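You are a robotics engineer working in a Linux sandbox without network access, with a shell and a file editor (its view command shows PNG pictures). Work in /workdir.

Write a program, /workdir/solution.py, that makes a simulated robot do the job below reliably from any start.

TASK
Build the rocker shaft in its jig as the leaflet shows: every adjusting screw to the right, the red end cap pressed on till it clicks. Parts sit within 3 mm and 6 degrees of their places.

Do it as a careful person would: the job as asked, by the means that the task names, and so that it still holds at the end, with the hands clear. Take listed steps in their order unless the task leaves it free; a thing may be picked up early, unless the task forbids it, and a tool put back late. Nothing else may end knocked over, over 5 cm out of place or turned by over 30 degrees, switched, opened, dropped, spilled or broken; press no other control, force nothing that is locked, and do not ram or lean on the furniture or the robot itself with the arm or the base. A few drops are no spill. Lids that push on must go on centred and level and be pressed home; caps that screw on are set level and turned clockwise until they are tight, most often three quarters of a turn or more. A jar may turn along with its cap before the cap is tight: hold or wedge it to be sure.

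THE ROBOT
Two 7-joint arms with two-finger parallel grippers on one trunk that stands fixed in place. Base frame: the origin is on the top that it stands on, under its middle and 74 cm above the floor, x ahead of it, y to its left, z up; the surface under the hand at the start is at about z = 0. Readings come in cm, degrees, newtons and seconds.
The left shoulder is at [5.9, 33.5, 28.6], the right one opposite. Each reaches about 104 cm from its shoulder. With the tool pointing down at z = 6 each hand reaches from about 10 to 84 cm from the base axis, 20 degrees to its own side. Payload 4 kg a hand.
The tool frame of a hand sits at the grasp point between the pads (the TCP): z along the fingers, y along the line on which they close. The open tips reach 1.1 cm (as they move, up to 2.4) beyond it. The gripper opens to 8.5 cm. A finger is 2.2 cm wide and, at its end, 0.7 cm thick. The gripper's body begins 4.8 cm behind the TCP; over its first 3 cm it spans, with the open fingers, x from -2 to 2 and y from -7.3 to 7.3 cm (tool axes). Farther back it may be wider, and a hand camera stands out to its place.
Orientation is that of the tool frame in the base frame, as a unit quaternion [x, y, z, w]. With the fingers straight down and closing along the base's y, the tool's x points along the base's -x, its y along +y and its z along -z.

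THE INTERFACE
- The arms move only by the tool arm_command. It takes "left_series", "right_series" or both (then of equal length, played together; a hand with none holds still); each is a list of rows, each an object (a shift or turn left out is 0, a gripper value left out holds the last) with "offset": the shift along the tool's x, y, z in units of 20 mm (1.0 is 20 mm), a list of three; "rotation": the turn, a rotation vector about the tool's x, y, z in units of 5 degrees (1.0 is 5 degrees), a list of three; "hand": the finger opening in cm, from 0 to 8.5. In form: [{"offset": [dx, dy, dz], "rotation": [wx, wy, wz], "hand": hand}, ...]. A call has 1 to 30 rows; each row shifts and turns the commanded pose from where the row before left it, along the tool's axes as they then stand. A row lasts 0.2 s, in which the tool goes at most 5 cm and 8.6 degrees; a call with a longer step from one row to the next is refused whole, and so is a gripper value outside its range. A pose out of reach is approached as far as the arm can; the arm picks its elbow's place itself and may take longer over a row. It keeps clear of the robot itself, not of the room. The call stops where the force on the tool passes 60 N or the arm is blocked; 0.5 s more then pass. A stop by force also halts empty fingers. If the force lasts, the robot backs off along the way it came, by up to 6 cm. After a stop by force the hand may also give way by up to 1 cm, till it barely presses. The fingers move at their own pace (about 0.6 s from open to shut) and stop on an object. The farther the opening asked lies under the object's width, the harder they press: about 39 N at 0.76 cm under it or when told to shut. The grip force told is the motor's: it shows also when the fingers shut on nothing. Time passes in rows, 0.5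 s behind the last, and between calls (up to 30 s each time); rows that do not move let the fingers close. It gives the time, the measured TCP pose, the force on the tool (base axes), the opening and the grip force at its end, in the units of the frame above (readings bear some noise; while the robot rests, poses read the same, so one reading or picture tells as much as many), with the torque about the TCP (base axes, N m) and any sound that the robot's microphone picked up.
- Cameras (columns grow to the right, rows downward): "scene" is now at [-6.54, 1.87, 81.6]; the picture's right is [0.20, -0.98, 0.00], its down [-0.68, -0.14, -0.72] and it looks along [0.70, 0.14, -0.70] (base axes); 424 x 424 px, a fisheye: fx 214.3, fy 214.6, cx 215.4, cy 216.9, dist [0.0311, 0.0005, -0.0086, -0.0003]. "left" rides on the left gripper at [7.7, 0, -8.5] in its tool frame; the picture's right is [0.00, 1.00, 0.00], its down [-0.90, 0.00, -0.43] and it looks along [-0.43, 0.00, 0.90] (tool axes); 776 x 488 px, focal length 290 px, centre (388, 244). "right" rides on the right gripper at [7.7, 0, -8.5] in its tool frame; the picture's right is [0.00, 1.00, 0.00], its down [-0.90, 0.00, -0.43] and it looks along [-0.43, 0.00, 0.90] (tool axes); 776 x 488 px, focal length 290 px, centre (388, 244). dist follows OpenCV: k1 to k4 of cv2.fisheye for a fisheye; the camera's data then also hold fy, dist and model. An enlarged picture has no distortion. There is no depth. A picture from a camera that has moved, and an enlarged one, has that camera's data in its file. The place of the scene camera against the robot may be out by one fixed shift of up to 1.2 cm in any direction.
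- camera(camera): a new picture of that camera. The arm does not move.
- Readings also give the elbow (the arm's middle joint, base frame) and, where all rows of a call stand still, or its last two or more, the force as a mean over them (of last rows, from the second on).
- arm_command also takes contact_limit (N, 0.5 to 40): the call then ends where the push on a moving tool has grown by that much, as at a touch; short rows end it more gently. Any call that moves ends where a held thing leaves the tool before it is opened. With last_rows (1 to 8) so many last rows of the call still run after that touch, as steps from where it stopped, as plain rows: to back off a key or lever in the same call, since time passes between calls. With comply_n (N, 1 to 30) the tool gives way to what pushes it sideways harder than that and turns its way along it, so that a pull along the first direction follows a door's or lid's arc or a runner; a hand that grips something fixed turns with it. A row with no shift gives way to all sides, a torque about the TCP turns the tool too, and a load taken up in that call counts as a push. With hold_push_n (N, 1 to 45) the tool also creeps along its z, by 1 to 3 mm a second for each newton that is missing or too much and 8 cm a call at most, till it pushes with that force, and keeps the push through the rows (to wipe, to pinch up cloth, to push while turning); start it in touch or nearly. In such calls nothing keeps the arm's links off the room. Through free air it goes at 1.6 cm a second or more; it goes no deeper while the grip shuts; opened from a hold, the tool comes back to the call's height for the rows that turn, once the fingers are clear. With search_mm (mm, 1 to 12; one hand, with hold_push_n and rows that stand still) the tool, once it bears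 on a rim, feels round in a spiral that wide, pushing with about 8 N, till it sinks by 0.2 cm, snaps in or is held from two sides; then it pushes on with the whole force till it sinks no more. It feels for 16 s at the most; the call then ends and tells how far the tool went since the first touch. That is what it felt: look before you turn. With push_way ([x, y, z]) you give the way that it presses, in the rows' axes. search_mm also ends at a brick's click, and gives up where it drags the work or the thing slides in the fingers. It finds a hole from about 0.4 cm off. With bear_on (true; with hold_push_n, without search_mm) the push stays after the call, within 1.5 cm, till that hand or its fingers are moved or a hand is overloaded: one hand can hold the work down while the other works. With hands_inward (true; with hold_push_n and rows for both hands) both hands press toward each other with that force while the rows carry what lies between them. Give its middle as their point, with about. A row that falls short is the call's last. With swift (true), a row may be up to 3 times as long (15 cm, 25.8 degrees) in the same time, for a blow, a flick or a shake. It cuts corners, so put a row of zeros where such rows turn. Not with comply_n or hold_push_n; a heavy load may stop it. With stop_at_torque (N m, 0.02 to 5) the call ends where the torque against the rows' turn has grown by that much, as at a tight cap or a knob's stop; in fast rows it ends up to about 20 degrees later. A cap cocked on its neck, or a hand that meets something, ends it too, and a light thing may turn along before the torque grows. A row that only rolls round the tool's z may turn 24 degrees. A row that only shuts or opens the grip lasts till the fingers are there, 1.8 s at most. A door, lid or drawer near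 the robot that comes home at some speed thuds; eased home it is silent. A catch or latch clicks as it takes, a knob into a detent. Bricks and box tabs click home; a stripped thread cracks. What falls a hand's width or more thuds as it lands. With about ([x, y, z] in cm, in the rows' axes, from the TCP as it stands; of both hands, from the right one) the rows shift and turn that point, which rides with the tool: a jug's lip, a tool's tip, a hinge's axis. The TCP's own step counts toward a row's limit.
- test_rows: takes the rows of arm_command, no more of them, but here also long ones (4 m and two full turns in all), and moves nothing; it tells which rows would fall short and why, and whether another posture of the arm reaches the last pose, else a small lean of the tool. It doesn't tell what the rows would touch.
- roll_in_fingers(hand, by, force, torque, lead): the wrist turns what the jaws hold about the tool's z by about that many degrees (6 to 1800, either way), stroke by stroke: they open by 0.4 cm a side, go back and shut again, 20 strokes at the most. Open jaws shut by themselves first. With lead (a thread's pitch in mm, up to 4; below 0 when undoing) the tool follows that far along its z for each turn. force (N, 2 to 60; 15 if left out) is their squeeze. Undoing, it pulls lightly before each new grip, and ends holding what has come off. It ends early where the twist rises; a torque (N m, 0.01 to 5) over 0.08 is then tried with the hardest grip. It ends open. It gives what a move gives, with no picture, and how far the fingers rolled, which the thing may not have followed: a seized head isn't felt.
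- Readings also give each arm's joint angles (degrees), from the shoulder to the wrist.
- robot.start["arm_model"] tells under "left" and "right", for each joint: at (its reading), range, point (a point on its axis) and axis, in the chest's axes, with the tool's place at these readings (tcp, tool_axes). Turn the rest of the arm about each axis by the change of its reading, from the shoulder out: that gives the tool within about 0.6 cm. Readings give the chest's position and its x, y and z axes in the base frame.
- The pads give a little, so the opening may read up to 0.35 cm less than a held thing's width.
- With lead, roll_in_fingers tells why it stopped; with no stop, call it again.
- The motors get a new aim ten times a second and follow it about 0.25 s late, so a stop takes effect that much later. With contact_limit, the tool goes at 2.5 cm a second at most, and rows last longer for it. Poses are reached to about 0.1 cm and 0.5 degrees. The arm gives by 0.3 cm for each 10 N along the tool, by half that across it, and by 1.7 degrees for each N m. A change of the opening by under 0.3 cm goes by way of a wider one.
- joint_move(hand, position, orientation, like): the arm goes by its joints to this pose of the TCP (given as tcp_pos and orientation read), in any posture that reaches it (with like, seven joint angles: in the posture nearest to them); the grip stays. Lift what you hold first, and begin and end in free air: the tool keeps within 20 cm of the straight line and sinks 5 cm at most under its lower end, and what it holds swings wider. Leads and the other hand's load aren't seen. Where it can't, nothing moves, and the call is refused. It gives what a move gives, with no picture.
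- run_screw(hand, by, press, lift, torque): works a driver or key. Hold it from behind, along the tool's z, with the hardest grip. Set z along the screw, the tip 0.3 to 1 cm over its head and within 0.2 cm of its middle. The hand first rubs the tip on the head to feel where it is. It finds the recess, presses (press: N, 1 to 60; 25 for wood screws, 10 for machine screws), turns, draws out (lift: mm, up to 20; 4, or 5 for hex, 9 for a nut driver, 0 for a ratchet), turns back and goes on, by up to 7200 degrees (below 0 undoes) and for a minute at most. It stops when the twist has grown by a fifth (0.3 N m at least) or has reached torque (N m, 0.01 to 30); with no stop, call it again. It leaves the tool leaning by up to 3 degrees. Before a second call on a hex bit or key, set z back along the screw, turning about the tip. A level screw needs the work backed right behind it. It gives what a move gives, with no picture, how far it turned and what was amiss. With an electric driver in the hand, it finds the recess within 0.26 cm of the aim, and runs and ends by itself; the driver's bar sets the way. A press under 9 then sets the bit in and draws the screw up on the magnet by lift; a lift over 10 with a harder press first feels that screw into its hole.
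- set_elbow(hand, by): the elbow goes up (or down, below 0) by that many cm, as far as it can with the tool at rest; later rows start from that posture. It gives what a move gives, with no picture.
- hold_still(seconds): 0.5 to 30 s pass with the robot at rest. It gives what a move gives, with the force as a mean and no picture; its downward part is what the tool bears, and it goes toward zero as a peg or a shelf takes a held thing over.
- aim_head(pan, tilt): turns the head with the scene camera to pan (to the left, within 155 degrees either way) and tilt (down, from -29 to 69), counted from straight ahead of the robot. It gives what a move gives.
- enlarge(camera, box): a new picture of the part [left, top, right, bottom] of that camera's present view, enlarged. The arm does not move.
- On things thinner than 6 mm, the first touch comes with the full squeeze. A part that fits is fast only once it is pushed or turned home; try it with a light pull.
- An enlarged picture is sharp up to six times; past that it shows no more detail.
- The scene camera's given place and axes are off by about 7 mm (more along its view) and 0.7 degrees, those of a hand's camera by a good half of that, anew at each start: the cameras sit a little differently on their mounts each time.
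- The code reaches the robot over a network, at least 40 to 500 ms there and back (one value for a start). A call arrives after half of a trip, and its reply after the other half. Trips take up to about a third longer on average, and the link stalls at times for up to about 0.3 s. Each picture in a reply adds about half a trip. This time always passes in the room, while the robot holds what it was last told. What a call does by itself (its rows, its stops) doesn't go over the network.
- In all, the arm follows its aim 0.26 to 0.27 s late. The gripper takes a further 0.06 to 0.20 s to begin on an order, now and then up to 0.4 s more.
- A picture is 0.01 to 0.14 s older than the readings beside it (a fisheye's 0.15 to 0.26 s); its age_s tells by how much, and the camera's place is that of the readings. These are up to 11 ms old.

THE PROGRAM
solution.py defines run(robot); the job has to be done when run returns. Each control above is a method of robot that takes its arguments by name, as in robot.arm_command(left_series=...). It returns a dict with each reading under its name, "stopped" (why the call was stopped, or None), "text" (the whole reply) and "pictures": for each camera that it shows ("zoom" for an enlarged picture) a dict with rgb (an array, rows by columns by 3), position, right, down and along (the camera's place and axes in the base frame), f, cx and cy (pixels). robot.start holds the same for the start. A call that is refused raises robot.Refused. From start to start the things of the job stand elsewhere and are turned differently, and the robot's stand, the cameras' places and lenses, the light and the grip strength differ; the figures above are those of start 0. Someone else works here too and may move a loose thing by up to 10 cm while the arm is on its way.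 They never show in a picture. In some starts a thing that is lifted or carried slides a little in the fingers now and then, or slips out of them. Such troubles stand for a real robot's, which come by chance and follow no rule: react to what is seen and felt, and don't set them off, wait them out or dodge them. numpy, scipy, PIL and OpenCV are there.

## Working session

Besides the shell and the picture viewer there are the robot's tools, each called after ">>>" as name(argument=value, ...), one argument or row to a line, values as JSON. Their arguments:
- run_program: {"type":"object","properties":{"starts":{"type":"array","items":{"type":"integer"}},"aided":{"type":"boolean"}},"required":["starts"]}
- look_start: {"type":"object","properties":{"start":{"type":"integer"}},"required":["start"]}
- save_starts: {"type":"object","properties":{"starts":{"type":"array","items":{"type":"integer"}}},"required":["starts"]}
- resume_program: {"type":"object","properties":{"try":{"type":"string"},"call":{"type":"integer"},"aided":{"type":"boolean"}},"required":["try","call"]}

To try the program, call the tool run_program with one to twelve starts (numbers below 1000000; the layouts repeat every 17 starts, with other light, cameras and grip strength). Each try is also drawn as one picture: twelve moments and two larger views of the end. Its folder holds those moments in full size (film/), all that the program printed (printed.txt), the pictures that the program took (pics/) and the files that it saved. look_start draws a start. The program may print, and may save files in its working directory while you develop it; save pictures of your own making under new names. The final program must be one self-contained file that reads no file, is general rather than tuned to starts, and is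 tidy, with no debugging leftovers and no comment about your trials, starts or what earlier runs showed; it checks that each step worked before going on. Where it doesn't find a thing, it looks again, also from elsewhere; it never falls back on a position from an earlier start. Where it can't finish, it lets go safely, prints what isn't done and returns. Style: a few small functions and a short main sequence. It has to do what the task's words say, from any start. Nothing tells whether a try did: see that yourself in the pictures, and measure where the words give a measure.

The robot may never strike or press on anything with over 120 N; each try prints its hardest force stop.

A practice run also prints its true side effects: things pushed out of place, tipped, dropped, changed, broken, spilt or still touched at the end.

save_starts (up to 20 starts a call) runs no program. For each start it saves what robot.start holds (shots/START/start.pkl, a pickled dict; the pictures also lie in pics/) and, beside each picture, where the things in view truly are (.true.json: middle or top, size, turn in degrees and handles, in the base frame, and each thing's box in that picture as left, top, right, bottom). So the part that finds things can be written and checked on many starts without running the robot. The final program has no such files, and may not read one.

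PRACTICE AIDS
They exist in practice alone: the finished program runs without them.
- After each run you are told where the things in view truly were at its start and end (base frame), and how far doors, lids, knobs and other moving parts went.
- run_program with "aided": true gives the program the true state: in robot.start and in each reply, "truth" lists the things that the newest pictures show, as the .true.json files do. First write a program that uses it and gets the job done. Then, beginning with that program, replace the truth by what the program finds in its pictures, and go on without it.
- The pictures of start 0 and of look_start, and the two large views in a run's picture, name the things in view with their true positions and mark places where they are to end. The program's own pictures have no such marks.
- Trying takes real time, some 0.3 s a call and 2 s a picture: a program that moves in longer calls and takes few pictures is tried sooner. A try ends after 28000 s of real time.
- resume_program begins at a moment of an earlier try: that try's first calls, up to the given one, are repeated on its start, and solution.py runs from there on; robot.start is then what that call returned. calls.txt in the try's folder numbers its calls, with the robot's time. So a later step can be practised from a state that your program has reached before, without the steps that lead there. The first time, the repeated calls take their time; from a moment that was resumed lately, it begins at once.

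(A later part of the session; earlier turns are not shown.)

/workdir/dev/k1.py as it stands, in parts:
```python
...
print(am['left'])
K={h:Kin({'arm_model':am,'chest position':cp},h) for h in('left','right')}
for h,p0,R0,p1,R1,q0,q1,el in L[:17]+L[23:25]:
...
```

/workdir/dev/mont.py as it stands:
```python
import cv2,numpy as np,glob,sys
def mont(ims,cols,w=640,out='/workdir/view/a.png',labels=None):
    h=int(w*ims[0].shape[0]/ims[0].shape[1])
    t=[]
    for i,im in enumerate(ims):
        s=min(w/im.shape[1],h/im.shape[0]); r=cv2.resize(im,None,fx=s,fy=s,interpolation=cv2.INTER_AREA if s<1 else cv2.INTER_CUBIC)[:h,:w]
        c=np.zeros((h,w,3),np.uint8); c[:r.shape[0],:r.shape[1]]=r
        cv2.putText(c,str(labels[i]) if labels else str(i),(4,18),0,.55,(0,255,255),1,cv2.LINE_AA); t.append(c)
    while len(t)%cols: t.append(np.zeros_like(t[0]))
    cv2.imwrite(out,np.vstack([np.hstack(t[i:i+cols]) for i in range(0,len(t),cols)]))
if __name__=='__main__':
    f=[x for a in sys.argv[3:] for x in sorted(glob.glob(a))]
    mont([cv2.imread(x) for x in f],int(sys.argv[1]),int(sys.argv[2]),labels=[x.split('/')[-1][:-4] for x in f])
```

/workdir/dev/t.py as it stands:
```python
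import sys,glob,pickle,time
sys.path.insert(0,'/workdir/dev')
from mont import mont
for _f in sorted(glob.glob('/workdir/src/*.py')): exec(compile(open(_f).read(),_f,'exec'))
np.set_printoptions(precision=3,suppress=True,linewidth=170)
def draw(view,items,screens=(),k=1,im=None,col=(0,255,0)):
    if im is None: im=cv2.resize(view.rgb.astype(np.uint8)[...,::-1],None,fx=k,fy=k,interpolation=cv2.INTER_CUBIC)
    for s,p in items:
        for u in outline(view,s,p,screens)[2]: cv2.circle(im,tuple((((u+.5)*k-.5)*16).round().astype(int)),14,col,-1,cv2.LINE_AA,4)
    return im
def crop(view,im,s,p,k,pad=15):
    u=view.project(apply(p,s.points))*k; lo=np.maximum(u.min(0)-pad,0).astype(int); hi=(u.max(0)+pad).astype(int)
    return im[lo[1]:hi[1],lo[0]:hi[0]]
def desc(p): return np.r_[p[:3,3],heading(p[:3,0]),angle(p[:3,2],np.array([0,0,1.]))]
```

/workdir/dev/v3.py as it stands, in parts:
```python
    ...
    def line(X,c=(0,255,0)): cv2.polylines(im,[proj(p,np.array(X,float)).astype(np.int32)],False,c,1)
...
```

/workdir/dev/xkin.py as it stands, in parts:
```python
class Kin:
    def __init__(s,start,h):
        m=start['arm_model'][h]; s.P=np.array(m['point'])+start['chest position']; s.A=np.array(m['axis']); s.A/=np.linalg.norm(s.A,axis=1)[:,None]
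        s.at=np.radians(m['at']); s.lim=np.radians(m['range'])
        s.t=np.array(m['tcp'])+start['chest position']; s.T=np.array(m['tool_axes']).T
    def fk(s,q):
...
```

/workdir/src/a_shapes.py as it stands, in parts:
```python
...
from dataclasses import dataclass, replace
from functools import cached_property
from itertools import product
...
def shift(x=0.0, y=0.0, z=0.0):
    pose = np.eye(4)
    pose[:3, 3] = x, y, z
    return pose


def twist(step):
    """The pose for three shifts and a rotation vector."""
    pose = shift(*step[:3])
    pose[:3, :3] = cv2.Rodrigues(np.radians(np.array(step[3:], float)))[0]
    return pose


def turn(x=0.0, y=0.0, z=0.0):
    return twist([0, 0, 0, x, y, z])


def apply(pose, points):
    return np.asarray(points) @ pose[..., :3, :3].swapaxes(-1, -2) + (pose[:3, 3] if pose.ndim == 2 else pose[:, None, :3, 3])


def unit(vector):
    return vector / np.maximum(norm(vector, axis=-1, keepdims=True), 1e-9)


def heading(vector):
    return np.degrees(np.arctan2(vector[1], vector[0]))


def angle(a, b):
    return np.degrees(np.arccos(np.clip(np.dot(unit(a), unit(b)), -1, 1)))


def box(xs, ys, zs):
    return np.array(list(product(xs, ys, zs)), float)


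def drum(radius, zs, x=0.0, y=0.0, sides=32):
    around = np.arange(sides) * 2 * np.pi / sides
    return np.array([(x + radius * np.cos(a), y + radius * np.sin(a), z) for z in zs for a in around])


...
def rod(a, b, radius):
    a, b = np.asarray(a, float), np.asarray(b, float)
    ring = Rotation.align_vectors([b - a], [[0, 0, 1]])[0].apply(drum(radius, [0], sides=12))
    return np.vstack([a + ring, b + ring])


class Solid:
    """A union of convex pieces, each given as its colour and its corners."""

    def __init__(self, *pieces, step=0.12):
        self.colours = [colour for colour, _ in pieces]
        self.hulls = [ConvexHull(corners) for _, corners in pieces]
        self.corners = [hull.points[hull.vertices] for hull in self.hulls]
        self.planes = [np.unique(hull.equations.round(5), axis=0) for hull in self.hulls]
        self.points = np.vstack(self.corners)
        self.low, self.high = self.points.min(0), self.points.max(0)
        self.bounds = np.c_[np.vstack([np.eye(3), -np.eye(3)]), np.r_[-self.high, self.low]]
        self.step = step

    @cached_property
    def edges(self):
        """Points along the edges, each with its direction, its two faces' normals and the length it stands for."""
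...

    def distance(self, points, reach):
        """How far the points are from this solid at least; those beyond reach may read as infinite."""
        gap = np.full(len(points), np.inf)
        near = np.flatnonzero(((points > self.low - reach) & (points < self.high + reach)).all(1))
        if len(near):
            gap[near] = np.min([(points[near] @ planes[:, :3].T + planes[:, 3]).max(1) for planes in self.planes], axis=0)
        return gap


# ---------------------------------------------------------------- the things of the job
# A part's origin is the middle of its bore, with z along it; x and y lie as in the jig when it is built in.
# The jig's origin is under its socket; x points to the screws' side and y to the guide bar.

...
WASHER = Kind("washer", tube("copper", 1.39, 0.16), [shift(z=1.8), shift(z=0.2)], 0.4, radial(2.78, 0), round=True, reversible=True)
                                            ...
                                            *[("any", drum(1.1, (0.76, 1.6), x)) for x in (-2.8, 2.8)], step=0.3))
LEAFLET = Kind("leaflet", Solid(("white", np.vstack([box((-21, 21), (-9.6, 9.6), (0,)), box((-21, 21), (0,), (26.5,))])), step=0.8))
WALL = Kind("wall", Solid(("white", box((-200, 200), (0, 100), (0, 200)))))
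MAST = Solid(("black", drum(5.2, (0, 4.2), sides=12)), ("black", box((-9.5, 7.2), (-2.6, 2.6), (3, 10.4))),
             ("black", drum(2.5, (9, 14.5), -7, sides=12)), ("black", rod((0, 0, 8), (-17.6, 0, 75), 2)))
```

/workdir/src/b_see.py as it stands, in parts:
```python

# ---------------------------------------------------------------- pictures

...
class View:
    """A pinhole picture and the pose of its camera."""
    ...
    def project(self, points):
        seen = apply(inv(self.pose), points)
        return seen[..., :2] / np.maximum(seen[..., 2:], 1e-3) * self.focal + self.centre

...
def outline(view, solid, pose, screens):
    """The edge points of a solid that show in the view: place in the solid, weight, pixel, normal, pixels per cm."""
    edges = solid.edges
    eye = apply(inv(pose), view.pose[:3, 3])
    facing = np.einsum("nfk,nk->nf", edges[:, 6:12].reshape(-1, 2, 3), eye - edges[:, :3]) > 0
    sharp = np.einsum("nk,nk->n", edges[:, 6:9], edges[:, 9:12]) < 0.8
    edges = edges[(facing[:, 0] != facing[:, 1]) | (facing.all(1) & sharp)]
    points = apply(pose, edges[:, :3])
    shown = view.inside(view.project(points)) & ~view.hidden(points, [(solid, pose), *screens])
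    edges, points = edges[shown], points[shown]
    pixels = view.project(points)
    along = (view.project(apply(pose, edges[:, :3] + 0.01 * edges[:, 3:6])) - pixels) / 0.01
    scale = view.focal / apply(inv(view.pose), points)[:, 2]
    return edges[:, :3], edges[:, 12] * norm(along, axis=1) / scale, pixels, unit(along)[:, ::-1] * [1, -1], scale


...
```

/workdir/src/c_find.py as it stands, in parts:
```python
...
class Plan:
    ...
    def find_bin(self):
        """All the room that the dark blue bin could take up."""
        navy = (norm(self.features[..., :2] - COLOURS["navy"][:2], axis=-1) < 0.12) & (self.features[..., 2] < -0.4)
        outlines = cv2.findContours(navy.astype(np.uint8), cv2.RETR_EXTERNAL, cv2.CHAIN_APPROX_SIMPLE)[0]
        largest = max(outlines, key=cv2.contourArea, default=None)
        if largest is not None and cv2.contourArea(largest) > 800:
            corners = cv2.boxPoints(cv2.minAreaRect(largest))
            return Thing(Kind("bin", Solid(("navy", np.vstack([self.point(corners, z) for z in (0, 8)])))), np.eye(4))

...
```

```bash
cd /workdir; python3 - <<'E'
s=open('src/a_shapes.py').read()
s=s.replace('from functools import cached_property','from functools import cache, cached_property')
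s=s.replace('''    """A union of convex pieces, each given as its colour and its corners."""

    def __init__(self, *pieces, step=0.12):''','''    """A union of convex pieces, each given as its colour and its corners. The robot gives it a berth that wide."""

    def __init__(self, *pieces, step=0.12, berth=0.0):''').replace('        self.step = step\n','        self.step, self.berth = step, berth\n')
i=s.index('    def distance(self'); j=s.index('\n\n# ---------------------------------------------------------------- the things')
s=s[:i]+'''    def distance(self, points, reach):
        """How far the points are from this solid and its berth at least. Beyond reach the figure is rough."""
        gap = np.maximum(self.low - points, points - self.high).max(-1)
        near = gap < reach + self.berth
        if near.any():
            close = points[near]
            gap[near] = np.maximum(gap[near], np.min([(close @ p[:, :3].T + p[:, 3]).max(1) for p in self.planes], axis=0))
        return gap - self.berth
'''+s[j:]
s=s.replace('''def heading(vector):''','''def spin(pose):
    """The rotation vector of a pose, or of each of many."""
    return Rotation.from_matrix(pose[..., :3, :3]).as_rotvec(degrees=True)


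def between(a, b, share):
    """The pose that far along the straight way from a to b."""
    pose = a + (b - a) * share
    pose[..., :3, :3] = a[..., :3, :3] @ Rotation.from_rotvec(spin(inv(a) @ b) * share, degrees=True).as_matrix()
    return pose


def apart(a, b):
    """The distance and the angle between two poses."""
    return norm(a[..., :3, 3] - b[..., :3, 3], axis=-1), norm(spin(inv(a) @ b), axis=-1)


def wrapped(degrees):
    return (degrees + 180) % 360 - 180


def heading(vector):''')
s=s.replace('''def angle(a, b):
    return np.degrees(np.arccos(np.clip(np.dot(unit(a), unit(b)), -1, 1)))
''','''def lean(pose):
    """The angle between the z axis of a pose and straight up."""
    return np.degrees(np.arccos(np.clip(pose[..., 2, 2], -1, 1)))
''')
s=s.replace('box((-21, 21), (0,), (26.5,))])), step=0.8))','box((-21, 21), (0,), (26.5,))])), berth=1.2))')
s=s.replace('box((-200, 200), (0, 100), (0, 200)))))','box((-200, 200), (0, 100), (0, 200))), berth=2))')
s=s.replace('rod((0, 0, 8), (-17.6, 0, 75), 2)))','rod((0, 0, 8), (-17.6, 0, 75), 2.5)), berth=0.6)')
open('src/a_shapes.py','w').write(s)
s=open('dev/t.py').read()
s=s.replace('angle(p[:3,2],np.array([0,0,1.]))','lean(p)')
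open('dev/t.py','w').write(s)
s=open('src/c_find.py').read()
s=s.replace("for z in (0, 8)])))), np.eye(4))","for z in (0, 8)])), berth=1)), np.eye(4))")
open('src/c_find.py','w').write(s)
E
cat > src/d_arm.py <<'E'


# ---------------------------------------------------------------- the arms

class Setback(Exception):
    """A step didn't go as meant; the hand is free again or can be opened, and the step may be tried anew."""


def tip_reach(width):
    """How far the fingertips stand beyond the TCP at this opening."""
    return 2.4 - 5.7 * (1 - np.sqrt(1 - (width / 11.4 - 0.105) ** 2))


@cache
def gripper(width):
    """The hand with its camera, in the tool's frame."""
    tip, pad, pieces = tip_reach(width), width / 2, []
    for side in np.array([1, -1]):
        pieces += [box((-1.1, 1.1), (side * pad, side * (pad + 0.7)), (tip, tip - 3.75)),
                   box((-0.8, 0.8), (side * (pad + 0.7), side * (pad + 1.4)), (tip - 0.8, tip - 4)),
                   np.vstack([box((-1.5, 1.5), (side * (pad + 0.4), side * (pad + 2)), (tip - 4,)),
                              box((-1.5, 1.5), (side * (pad + 3),), (tip - 4.4,)),
                              box((-1.95, 1.95), (side * 1.5, side * (6.2 + width / 8)), (-7, -8.5))])]
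    pieces += [box((-2, 0), (-1.5, 1.5), (-4.8, -8)), box((0, 2), (-1.5, 1.5), (-4.8, -8)), drum(4, (-8.5, -17), sides=8),
               box((-5.5, -3), (-1.7, 1.7), (-8.3, -12)), box((6.4, 9.8), (-1.3, 1.3), (-8, -14)), box((3.5, 8), (-4.5, 4.5), (-14, -16.5))]
    return Solid(*[("black", piece) for piece in pieces], step=1.3)


@cache
def skin(solid):
    """Points that cover a solid closely enough to test it for collisions."""
    coarse = Solid(*zip(solid.colours, solid.corners), step=1.3)
    points = np.vstack([coarse.points, coarse.edges[:, :3]])
    return points[np.unique((points / 0.6).round(), axis=0, return_index=True)[1]]


def clearance(poses, points, obstacles, reach=2.0):
    """For each pose, how far the points that ride with it stay from the obstacles, up to reach."""
    middle = (points.min(0) + points.max(0)) / 2
    radius = norm(points - middle, axis=1).max() + reach
    middles = apply(poses, middle[None])[:, 0]
    gaps = np.full(len(poses), reach)
    for solid, place in obstacles:
        back = inv(place)
        near = solid.distance(apply(back, middles), radius) < radius
        if near.any():
            gaps[near] = np.minimum(gaps[near], solid.distance(apply(back @ poses[near], points), reach).min(1))
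    return gaps


class Chain:
    """The joints of one arm. Every method works on many postures at once."""

    def __init__(self, model, chest):
        self.points, self.axes = np.add(model["point"], chest), unit(np.array(model["axis"]))
        self.zero, self.limits = np.array(model["at"]), np.array(model["range"], float)
        self.tool = shift(*np.add(model["tcp"], chest))
        self.tool[:3, :3] = Rotation.from_matrix(np.transpose(model["tool_axes"])).as_matrix()
        self.screws = np.zeros((7, 4, 4))
        self.screws[:, :3, :3] = np.cross(np.eye(3), self.axes[:, None])
        self.screws[:, :3, 3] = np.cross(self.points, self.axes)
        self.foot = self.points[0] * [1, 1, 0]
        self.column = Solid(("white", rod(self.foot, self.foot + [0, 0, 34], 5.5)), berth=1.5), np.eye(4)

    def frames(self, joints):
        """The tool's pose, and a point and the axis of each joint."""
        carried, points, axes = np.tile(np.eye(4), (len(joints), 1, 1)), [], []
        for screw, point, axis, turned in zip(self.screws, self.points, self.axes, np.radians(joints - self.zero).T[..., None, None]):
            points.append(carried[:, :3, :3] @ point + carried[:, :3, 3])
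            axes.append(carried[:, :3, :3] @ axis)
            carried = carried @ (np.eye(4) + np.sin(turned) * screw + (1 - np.cos(turned)) * (screw @ screw))
        return carried @ self.tool, np.stack(points, 1), np.stack(axes, 1)

    def follow(self, joints, goals, steps, free=(1,) * 7):
        """The postures in which the goals are reached with the least motion, as the arm itself does; NaN if they aren't."""
        joints = np.array(joints, float)
        lost = np.isnan(joints).any(1)
        joints[lost] = self.zero
        for _ in range(steps):
            tools, points, axes = self.frames(joints)
            miss = np.c_[(goals[:, :3, 3] - tools[:, :3, 3]) / 30, np.radians(spin(goals @ inv(tools)))]
            slopes = np.dstack([np.cross(axes, tools[:, None, :3, 3] - points) / 30, axes]) * np.array(free)[:, None]
            step = (slopes @ np.linalg.solve(slopes.swapaxes(1, 2) @ slopes + 1e-3 * np.eye(6), miss[..., None]))[..., 0]
            joints += np.degrees(step / np.maximum(1, 2 * np.abs(step).max(1, keepdims=True)))
        joints[lost | (norm(miss, axis=1) > 0.03)] = np.nan
        return joints

    def solve(self, goals, swivel):
        """Postures with the elbow up, swung aside by so much."""
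        joints = np.tile([0.0, 20, swivel, 90, 0, 70, 0], (len(goals), 1))
        joints[:, 0] = heading((apply(goals, [[0, 0, -31]])[:, 0] - self.foot).T) * self.axes[0, 2] + swivel
        tools, _, axes = self.frames(joints)
        joints[:, 6] = np.einsum("nk,nk->n", spin(goals @ inv(tools)), axes[:, 6])
        return wrapped(self.follow(joints, goals, 14, free=(1, 1, 0, 1, 1, 1, 1)))

    def strain(self, joints, obstacles):
        """A cost for postures near a joint's end, a singularity or an obstacle; infinite where they won't do."""
        spare = np.minimum(joints - self.limits[:, 0], self.limits[:, 1] - joints).min(1)
        spare = np.nan_to_num(np.min([spare, joints[:, 3] - 12, joints[:, 5] - 8], axis=0))
        tools, points, _ = self.frames(np.nan_to_num(joints))
        knots = points[:, 1], points[:, 3], points[:, 5], apply(tools, [[0, 0, -18]])[:, 0]
        balls = np.stack([a + (b - a) * k for a, b in zip(knots, knots[1:]) for k in np.linspace(0.2, 1, 5)], 1)[:, 1:]
        gap = np.min([solid.distance(apply(inv(place), balls), 10).min(1) for solid, place in obstacles], axis=0) - 6
        gap = np.minimum(gap, self.column[0].distance(balls[:, 7:], 10).min(1) - 6)
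        return np.where((spare > 3) & (gap > 0), np.maximum(0, 15 - spare) / 10 + np.maximum(0, 3 - gap) / 3, np.inf)

    def bodies(self, joints, width):
        """The arm in one posture, as solids."""
        (tool,), (points,), _ = self.frames(np.array([joints]))
        knots = points[1], points[3], points[5], apply(tool, [0, 0, -15])
        links = Solid(*[("white", rod(a - 4 * unit(b - a), b + 4 * unit(b - a), 5.2)) for a, b in zip(knots, knots[1:])], berth=3)
        hand = Solid(*zip(gripper(width).colours, gripper(width).corners), berth=4)
        return [(self.column[0], np.eye(4)), (links, np.eye(4)), (hand, tool)]


class Arm:
    def __init__(self, robot, side):
        self.robot, self.side = robot, side
        self.chain = Chain(robot.start["arm_model"][side], robot.start["chest position"])
        self.read(robot.start)
        camera = View.of(robot.start["pictures"][side])
        self.camera = replace(camera, pose=inv(self.pose) @ camera.pose)
        self.mount = np.eye(4)  # how the camera really sits against its given place
        self.jig = None  # the jig's pose as this hand has measured it
        self.parking = self.joints

    def read(self, reply):
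        self.pose = shift(*reply[f"{self.side}_tcp_pos"])
        self.pose[:3, :3] = Rotation.from_quat(reply[f"{self.side}_orientation"]).as_matrix()
        self.joints = np.array(reply[f"{self.side}_joint angles"], float)
        self.width = reply[f"{self.side}_width"]
        return reply

    def command(self, rows, **options):
        return self.read(self.robot.arm_command(**{f"{self.side}_series": rows}, **options))

    def rows(self, poses, pace, most_turn=8.0):
        rows = []
        for here, there in zip([self.pose, *poses], poses):
            step = inv(here) @ there
            count = int(np.ceil(max(norm(step[:3, 3]) / pace, norm(spin(step)) / most_turn, 1)))
            part = spin(step) / count
            rows += [{"offset": (step[:3, 3] @ turn(*part * k)[:3, :3] / count / 2).tolist(), "rotation": (part / 5).tolist()}
                     for k in range(count)]
        return rows

    def move(self, *poses, pace=4.0, **options):
        """Goes straight from pose to pose, by so many cm a row, until something stops it."""
        rows = self.rows(poses, pace)
        for first in range(0, len(rows), 30):
            reply = self.command(rows[first:first + 30], **options)
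            if reply["stopped"]:
                break
        return reply

    def go(self, *poses, pace=4.0):
        """Like move, but the last pose must be reached."""
        stopped = self.move(*poses, pace=pace)["stopped"]
        distance, angle = apart(self.pose, poses[-1])
        if stopped or distance > 2 or angle > 5:
            raise Setback(stopped or "the arm fell short")

    def settle(self, pose):
        for _ in range(3):
            distance, angle = apart(self.pose, pose)
            if distance > 0.04 or angle > 0.4:
                self.go(pose, pace=0.8)

    def can_follow(self, poses):
        reply = self.robot.test_rows(**{f"{self.side}_series": self.rows(poses, 100, 90)})
        return "fall short" not in reply["text"]

    def swing(self, joints):
        """Goes by the joints to this posture, in stages short enough to stay near the straight way."""
        start = self.joints
        count = int(np.ceil((np.abs(joints - start) / [60, 60, 60, 60, 90, 60, 120]).max()))
        for k in range(1, count + 1):
            posture = start + (joints - start) * k / count
            pose = self.chain.frames(posture[None])[0][0]
            try:
                reply = self.read(self.robot.joint_move(hand=self.side, position=pose[:3, 3].tolist(), like=posture.tolist(),
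                                                        orientation=Rotation.from_matrix(pose[:3, :3]).as_quat().tolist()))
            except self.robot.Refused as refusal:
                raise Setback(str(refusal))
            if reply["stopped"] or np.abs(self.joints - posture).max() > 25:
                raise Setback(reply["stopped"] or "the arm took another posture")

    def grip(self, width):
        return self.command([{"hand": float(np.clip(width, 0, 8.5))}])

    def look(self, point=None, size=0.0):
        """A picture from the hand, enlarged on a point so as to be about size cm high."""
        if point is None:
            picture = self.robot.camera(camera=self.side)["pictures"][self.side]
        else:
            seen, frame = apply(inv(self.pose), point), np.array(self.camera.rgb.shape[1::-1])
            half = frame / 2 * np.clip(size * self.camera.focal / norm(seen - self.camera.pose[:3, 3]) / frame[1], 1 / 6, 1)
            middle = np.clip(self.camera.project(seen), half, frame - half)
            picture = self.robot.enlarge(camera=self.side, box=np.r_[middle - half, middle + half].tolist())["pictures"]["zoom"]
        return View.of(picture, [(gripper(round(self.width, 1)), self.pose)]).on(self.mount)
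E
cat > src/e_plan.py <<'E'


# ---------------------------------------------------------------- choosing how to move

BENCH = Solid(("white", box((-300, 300), (-300, 300), (-20, 0)))), np.eye(4)
LEANS = (0, -20, 20, -33, 33, -45, 45)
LOOK_BACK = shift(z=-10)  # from the grasp to where the hand looks at a part
OVER_STACK = 20.5  # a height at which a carried part passes over everything in the jig


@dataclass
class Grasp:
    thing: Thing
    tool: np.ndarray
    width: float
    cost: float = 0.0

    @property
    def opening(self):
        return min(8.5, round(self.width + 1.2, 1))

    @property
    def hold(self):
        """The part's pose in the tool's frame."""
        return inv(self.tool) @ self.thing.pose


@dataclass
class Goal:
    """Where a part is to go. It comes down from entry cm above and has to be led down to at least least cm above."""
    pose: np.ndarray
    entry: float
    least: float = 0.0
    cost: float = 0.0


@dataclass
class Job:
    arm: Arm
    grasp: Grasp
    goal: Goal
    posture: np.ndarray  # of the arm where it looks at the part
    way: list  # the tool's poses from the lift to above the goal
    cost: float


def pointing_down(yaw, tilt=0.0):
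    """The tool with its fingers closing along this heading, tilted about that line."""
    return turn(z=yaw - 90) @ turn(y=180 + tilt)


def lowest(solid, pose):
    return apply(pose, solid.points)[:, 2].min()


def grasps(thing):
    """The ways to take a thing, with the fingertips as low as what it lies on allows."""
    kind, found = thing.kind, []
    thin = kind.height < 1
    on_peg = thin and abs(thing.place[2] - WASHER.rests[0][2, 3]) < 0.2
    floor = 0.95 if on_peg else lowest(*thing.body) + (0.03 if thin else 0.15)
    for (point, direction, width), side, tilt in product(kind.grips, (1, -1), LEANS):
        across = side * thing.pose[:3, :3] @ direction
        if abs(across[2]) < (0.14 if kind.round else 0.45):
            tool, tip = pointing_down(heading(across), tilt), tip_reach(width)
            pad = -0.8 * np.sign(tool[2, 0]) * (thin and tilt != 0), 0, tip - min(kind.height / 2 + 0.15, 0.95)
            tool[:3, 3] = apply(thing.pose, point) - apply(tool, pad)
            tool[2, 3] += max(0, floor - apply(tool, box((-1.1, 1.1), (0,), (tip,)))[:, 2].min())
            found.append(Grasp(thing, tool, width, abs(tilt) / 20 + 2 * abs(across[2])))
    return found


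def crowding(tools, width, obstacles, need):
    """A cost for how near the hand comes to the obstacles at each pose; infinite if nearer than need."""
    gaps = clearance(tools, skin(gripper(round(width, 1))), obstacles)
    return np.where(gaps > need, np.maximum(0, need + 1 - gaps), np.inf)


def postures(arm, tools, obstacles):
    """For each pose of the tool the arm's best posture and its cost."""
    swivels = np.array([0, -30, 30, -60, 60])
    joints = np.stack([arm.chain.solve(tools, swivel) for swivel in swivels])
    costs = np.stack([arm.chain.strain(some, obstacles) for some in joints]) + np.abs(swivels)[:, None] / 60
    best = costs.argmin(0), np.arange(len(tools))
    return joints[best], costs[best]


def carrying_ways(grasp, goal):
    """Ways from the grasp to above the goal, each with a cost: low or high, straight or bent, rolling either way round."""
    solid, hold = grasp.thing.kind.solid, grasp.hold
    start, end = grasp.tool, shift(z=goal.entry) @ goal.pose @ inv(hold)
    span = (end - start)[:2, 3]
    aside = unit(span[::-1] * [1, -1])
    brink = max(0.0, 1 - 12 / norm(span + 1e-6))
    low, entry = lowest(*grasp.thing.body) + 5, lowest(solid, end @ hold)
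    roll = wrapped(heading(end[:3, 1]) - heading(start[:3, 1]))
    shapes = (low, 0, 0), (low, 11, 0.3), (low, -11, 0.3), (OVER_STACK, 0, 0.5), (OVER_STACK + 3, 15, 0.8), (OVER_STACK + 3, -15, 0.8)
    for (height, bend, cost), yaw in product(shapes, (roll, roll - 360 * np.sign(roll))):
        way = []
        for along, out, turned, level in [(0, 0, 0, height), (brink / 2, 1, 1 / 3, height), (brink, 1, 2 / 3, height),
                                          (0.25 + 0.75 * brink, 0.75, 1, max(height, entry)), (1, 0, 1, max(height, entry))]:
            tool = turn(z=yaw * turned) @ between(start, turn(z=-yaw) @ end, turned)
            tool[:2, 3] = start[:2, 3] + span * along + aside * bend * out
            tool[2, 3] += level - lowest(solid, tool @ hold)
            way.append(tool)
        yield [*way, end], cost + abs(yaw) / 180


def rehearse(arm, joints, ways, obstacles):
    """Follows many ways at once from these postures: the worst strain on each, and the tool's poses leg by leg."""
    strain, legs = np.zeros(len(ways)), []
    for a, b in zip(ways.swapaxes(0, 1), ways.swapaxes(0, 1)[1:]):
        distance, angle = apart(a, b)
        count = int(np.ceil(max(distance.max() / 4, angle.max() / 20, 1)))
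        legs.append(np.stack([between(a, b, k / count) for k in range(1, count + 1)], 1))
        path = [joints := arm.chain.follow(joints, tools, 3) for tools in legs[-1].swapaxes(0, 1)]
        strain = np.maximum(strain, arm.chain.strain(np.vstack(path), obstacles).reshape(count, -1).max(0))
    return strain, legs


def best_way(arm, options, obstacles):
    """Of options, each a grasp, a goal, a posture and a cost, the job that the arm can do best; or None."""
    jobs = [Job(arm, grasp, goal, posture, way, cost + more)
            for grasp, goal, posture, cost in options for way, more in carrying_ways(grasp, goal)]
    ways = np.array([[job.grasp.tool @ LOOK_BACK, job.grasp.tool, *job.way,
                      shift(z=job.goal.least - job.goal.entry) @ job.way[-1]] for job in jobs])
    strain, legs = rehearse(arm, np.array([job.posture for job in jobs]), ways, obstacles)
    best, costs = None, strain + [job.cost for job in jobs]
    for index in np.argsort(costs):
        if costs[index] >= (best.cost if best else np.inf):
            break
        job, grasp = jobs[index], jobs[index].grasp
        lift, tools = legs[1][index], np.vstack([leg[index] for leg in legs[2:-1]])
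        tools = np.vstack([tools, between(tools[:-1], tools[1:], 0.5)])
        load = clearance(tools @ grasp.hold, skin(grasp.thing.kind.solid), obstacles).min()
        cost = costs[index] + max(crowding(tools, grasp.width, obstacles, 0.6).max(), crowding(lift, grasp.width, obstacles, 0.1).max())
        if load > 0.8 and cost < (best.cost if best else np.inf):
            best = replace(job, cost=cost)
    return best


def plan_job(arm, choices, goals, obstacles, from_here=False):
    """The best way for one arm to take a thing with one of these grasps and bring it to one of its goals; or None."""
    obstacles, takes = [*obstacles, BENCH], []
    around = [*obstacles[:-1], arm.chain.column]
    for opening in {grasp.opening for grasp in choices}:
        some = [grasp for grasp in choices if grasp.opening == opening]
        tools = np.array([grasp.tool for grasp in some])
        costs = np.max([crowding(tools @ shift(z=-back), opening, around, 0.1 + back / 10) for back in (0, 2, 4, 7, 10)], axis=0)
        joints, strain = postures(arm, tools, obstacles)
        if from_here:
            joints, strain = np.tile(arm.joints, (len(some), 1)), 0
        joints = arm.chain.follow(joints, tools @ LOOK_BACK, 6)
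        costs += strain + np.where(clearance(tools, skin(gripper(opening)), [BENCH]) > 0, 0, np.inf)
        takes += [(grasp, posture, grasp.cost + cost) for grasp, posture, cost in zip(some, joints, costs) if cost < np.inf]
    pairs = [(grasp, goal, posture, cost + goal.cost, goal.pose @ inv(grasp.hold)) for grasp, posture, cost in takes for goal in goals]
    pairs = [(*pair, cost + (180 - lean(tool)) / 30 + apart(pair[0].tool, tool)[1] / 180, tool) for *pair, cost, tool in pairs
             if lean(tool) > 129 and abs(tool[2, 1]) < 0.5]
    pairs.sort(key=lambda pair: pair[3])
    for first in range(0, min(len(pairs), 900), 150):
        some = pairs[first:first + 150]
        costs = np.array([pair[3] for pair in some]) + postures(arm, np.array([pair[4] for pair in some]), obstacles)[1]
        for width in {grasp.width for grasp, *_ in some}:
            rows = [i for i, pair in enumerate(some) if pair[0].width == width]
            for share, most in (1, np.inf), (0.6, 1.5):
                tools = np.array([shift(z=some[i][1].least * share) @ some[i][4] for i in rows])
                costs[rows] += np.minimum(most, crowding(tools, width + 0.5, around, 0.05))
        order = [i for i in np.argsort(costs) if costs[i] < np.inf]
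        for group in order[:4], order[4:40:3]:
            job = group and best_way(arm, [(*some[i][:3], costs[i]) for i in group], obstacles)
            if job:
                return job


def plan_swing(arm, goal, obstacles):
    """Postures by which the empty hand gets to the goal posture without touching anything; or None."""
    def raised(joints, height):
        tool = arm.chain.frames(joints[None])[0]
        return arm.chain.follow(joints[None], shift(z=max(0, height - tool[0, 2, 3])) @ tool, 10)[0]

    here, obstacles = arm.joints, [*obstacles, BENCH]
    for vias in ([], [raised(goal, 28)], [raised(here, 32), raised(goal, 32)], [raised(here, 42), raised(goal, 42)],
                 [raised(here, 32), arm.parking, raised(goal, 32)], [arm.parking]):
        stops = np.array([here, *vias, goal])
        if np.isnan(stops).any():
            continue
        path = np.vstack([np.linspace(a, b, int(np.abs(b - a).max() / 2.5) + 2) for a, b in zip(stops, stops[1:])])
        gaps = clearance(arm.chain.frames(path)[0], skin(gripper(round(arm.width, 1))), [*obstacles, arm.chain.column])
        fine = np.isfinite(arm.chain.strain(path, obstacles))
        if gaps.min() > min(1.8, gaps[0] - 0.1, gaps[-1] - 0.1) and fine[fine.argmax():].all() and fine[len(path) // 4]:
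            return stops[1:]
E
```

```text
(no output)
```

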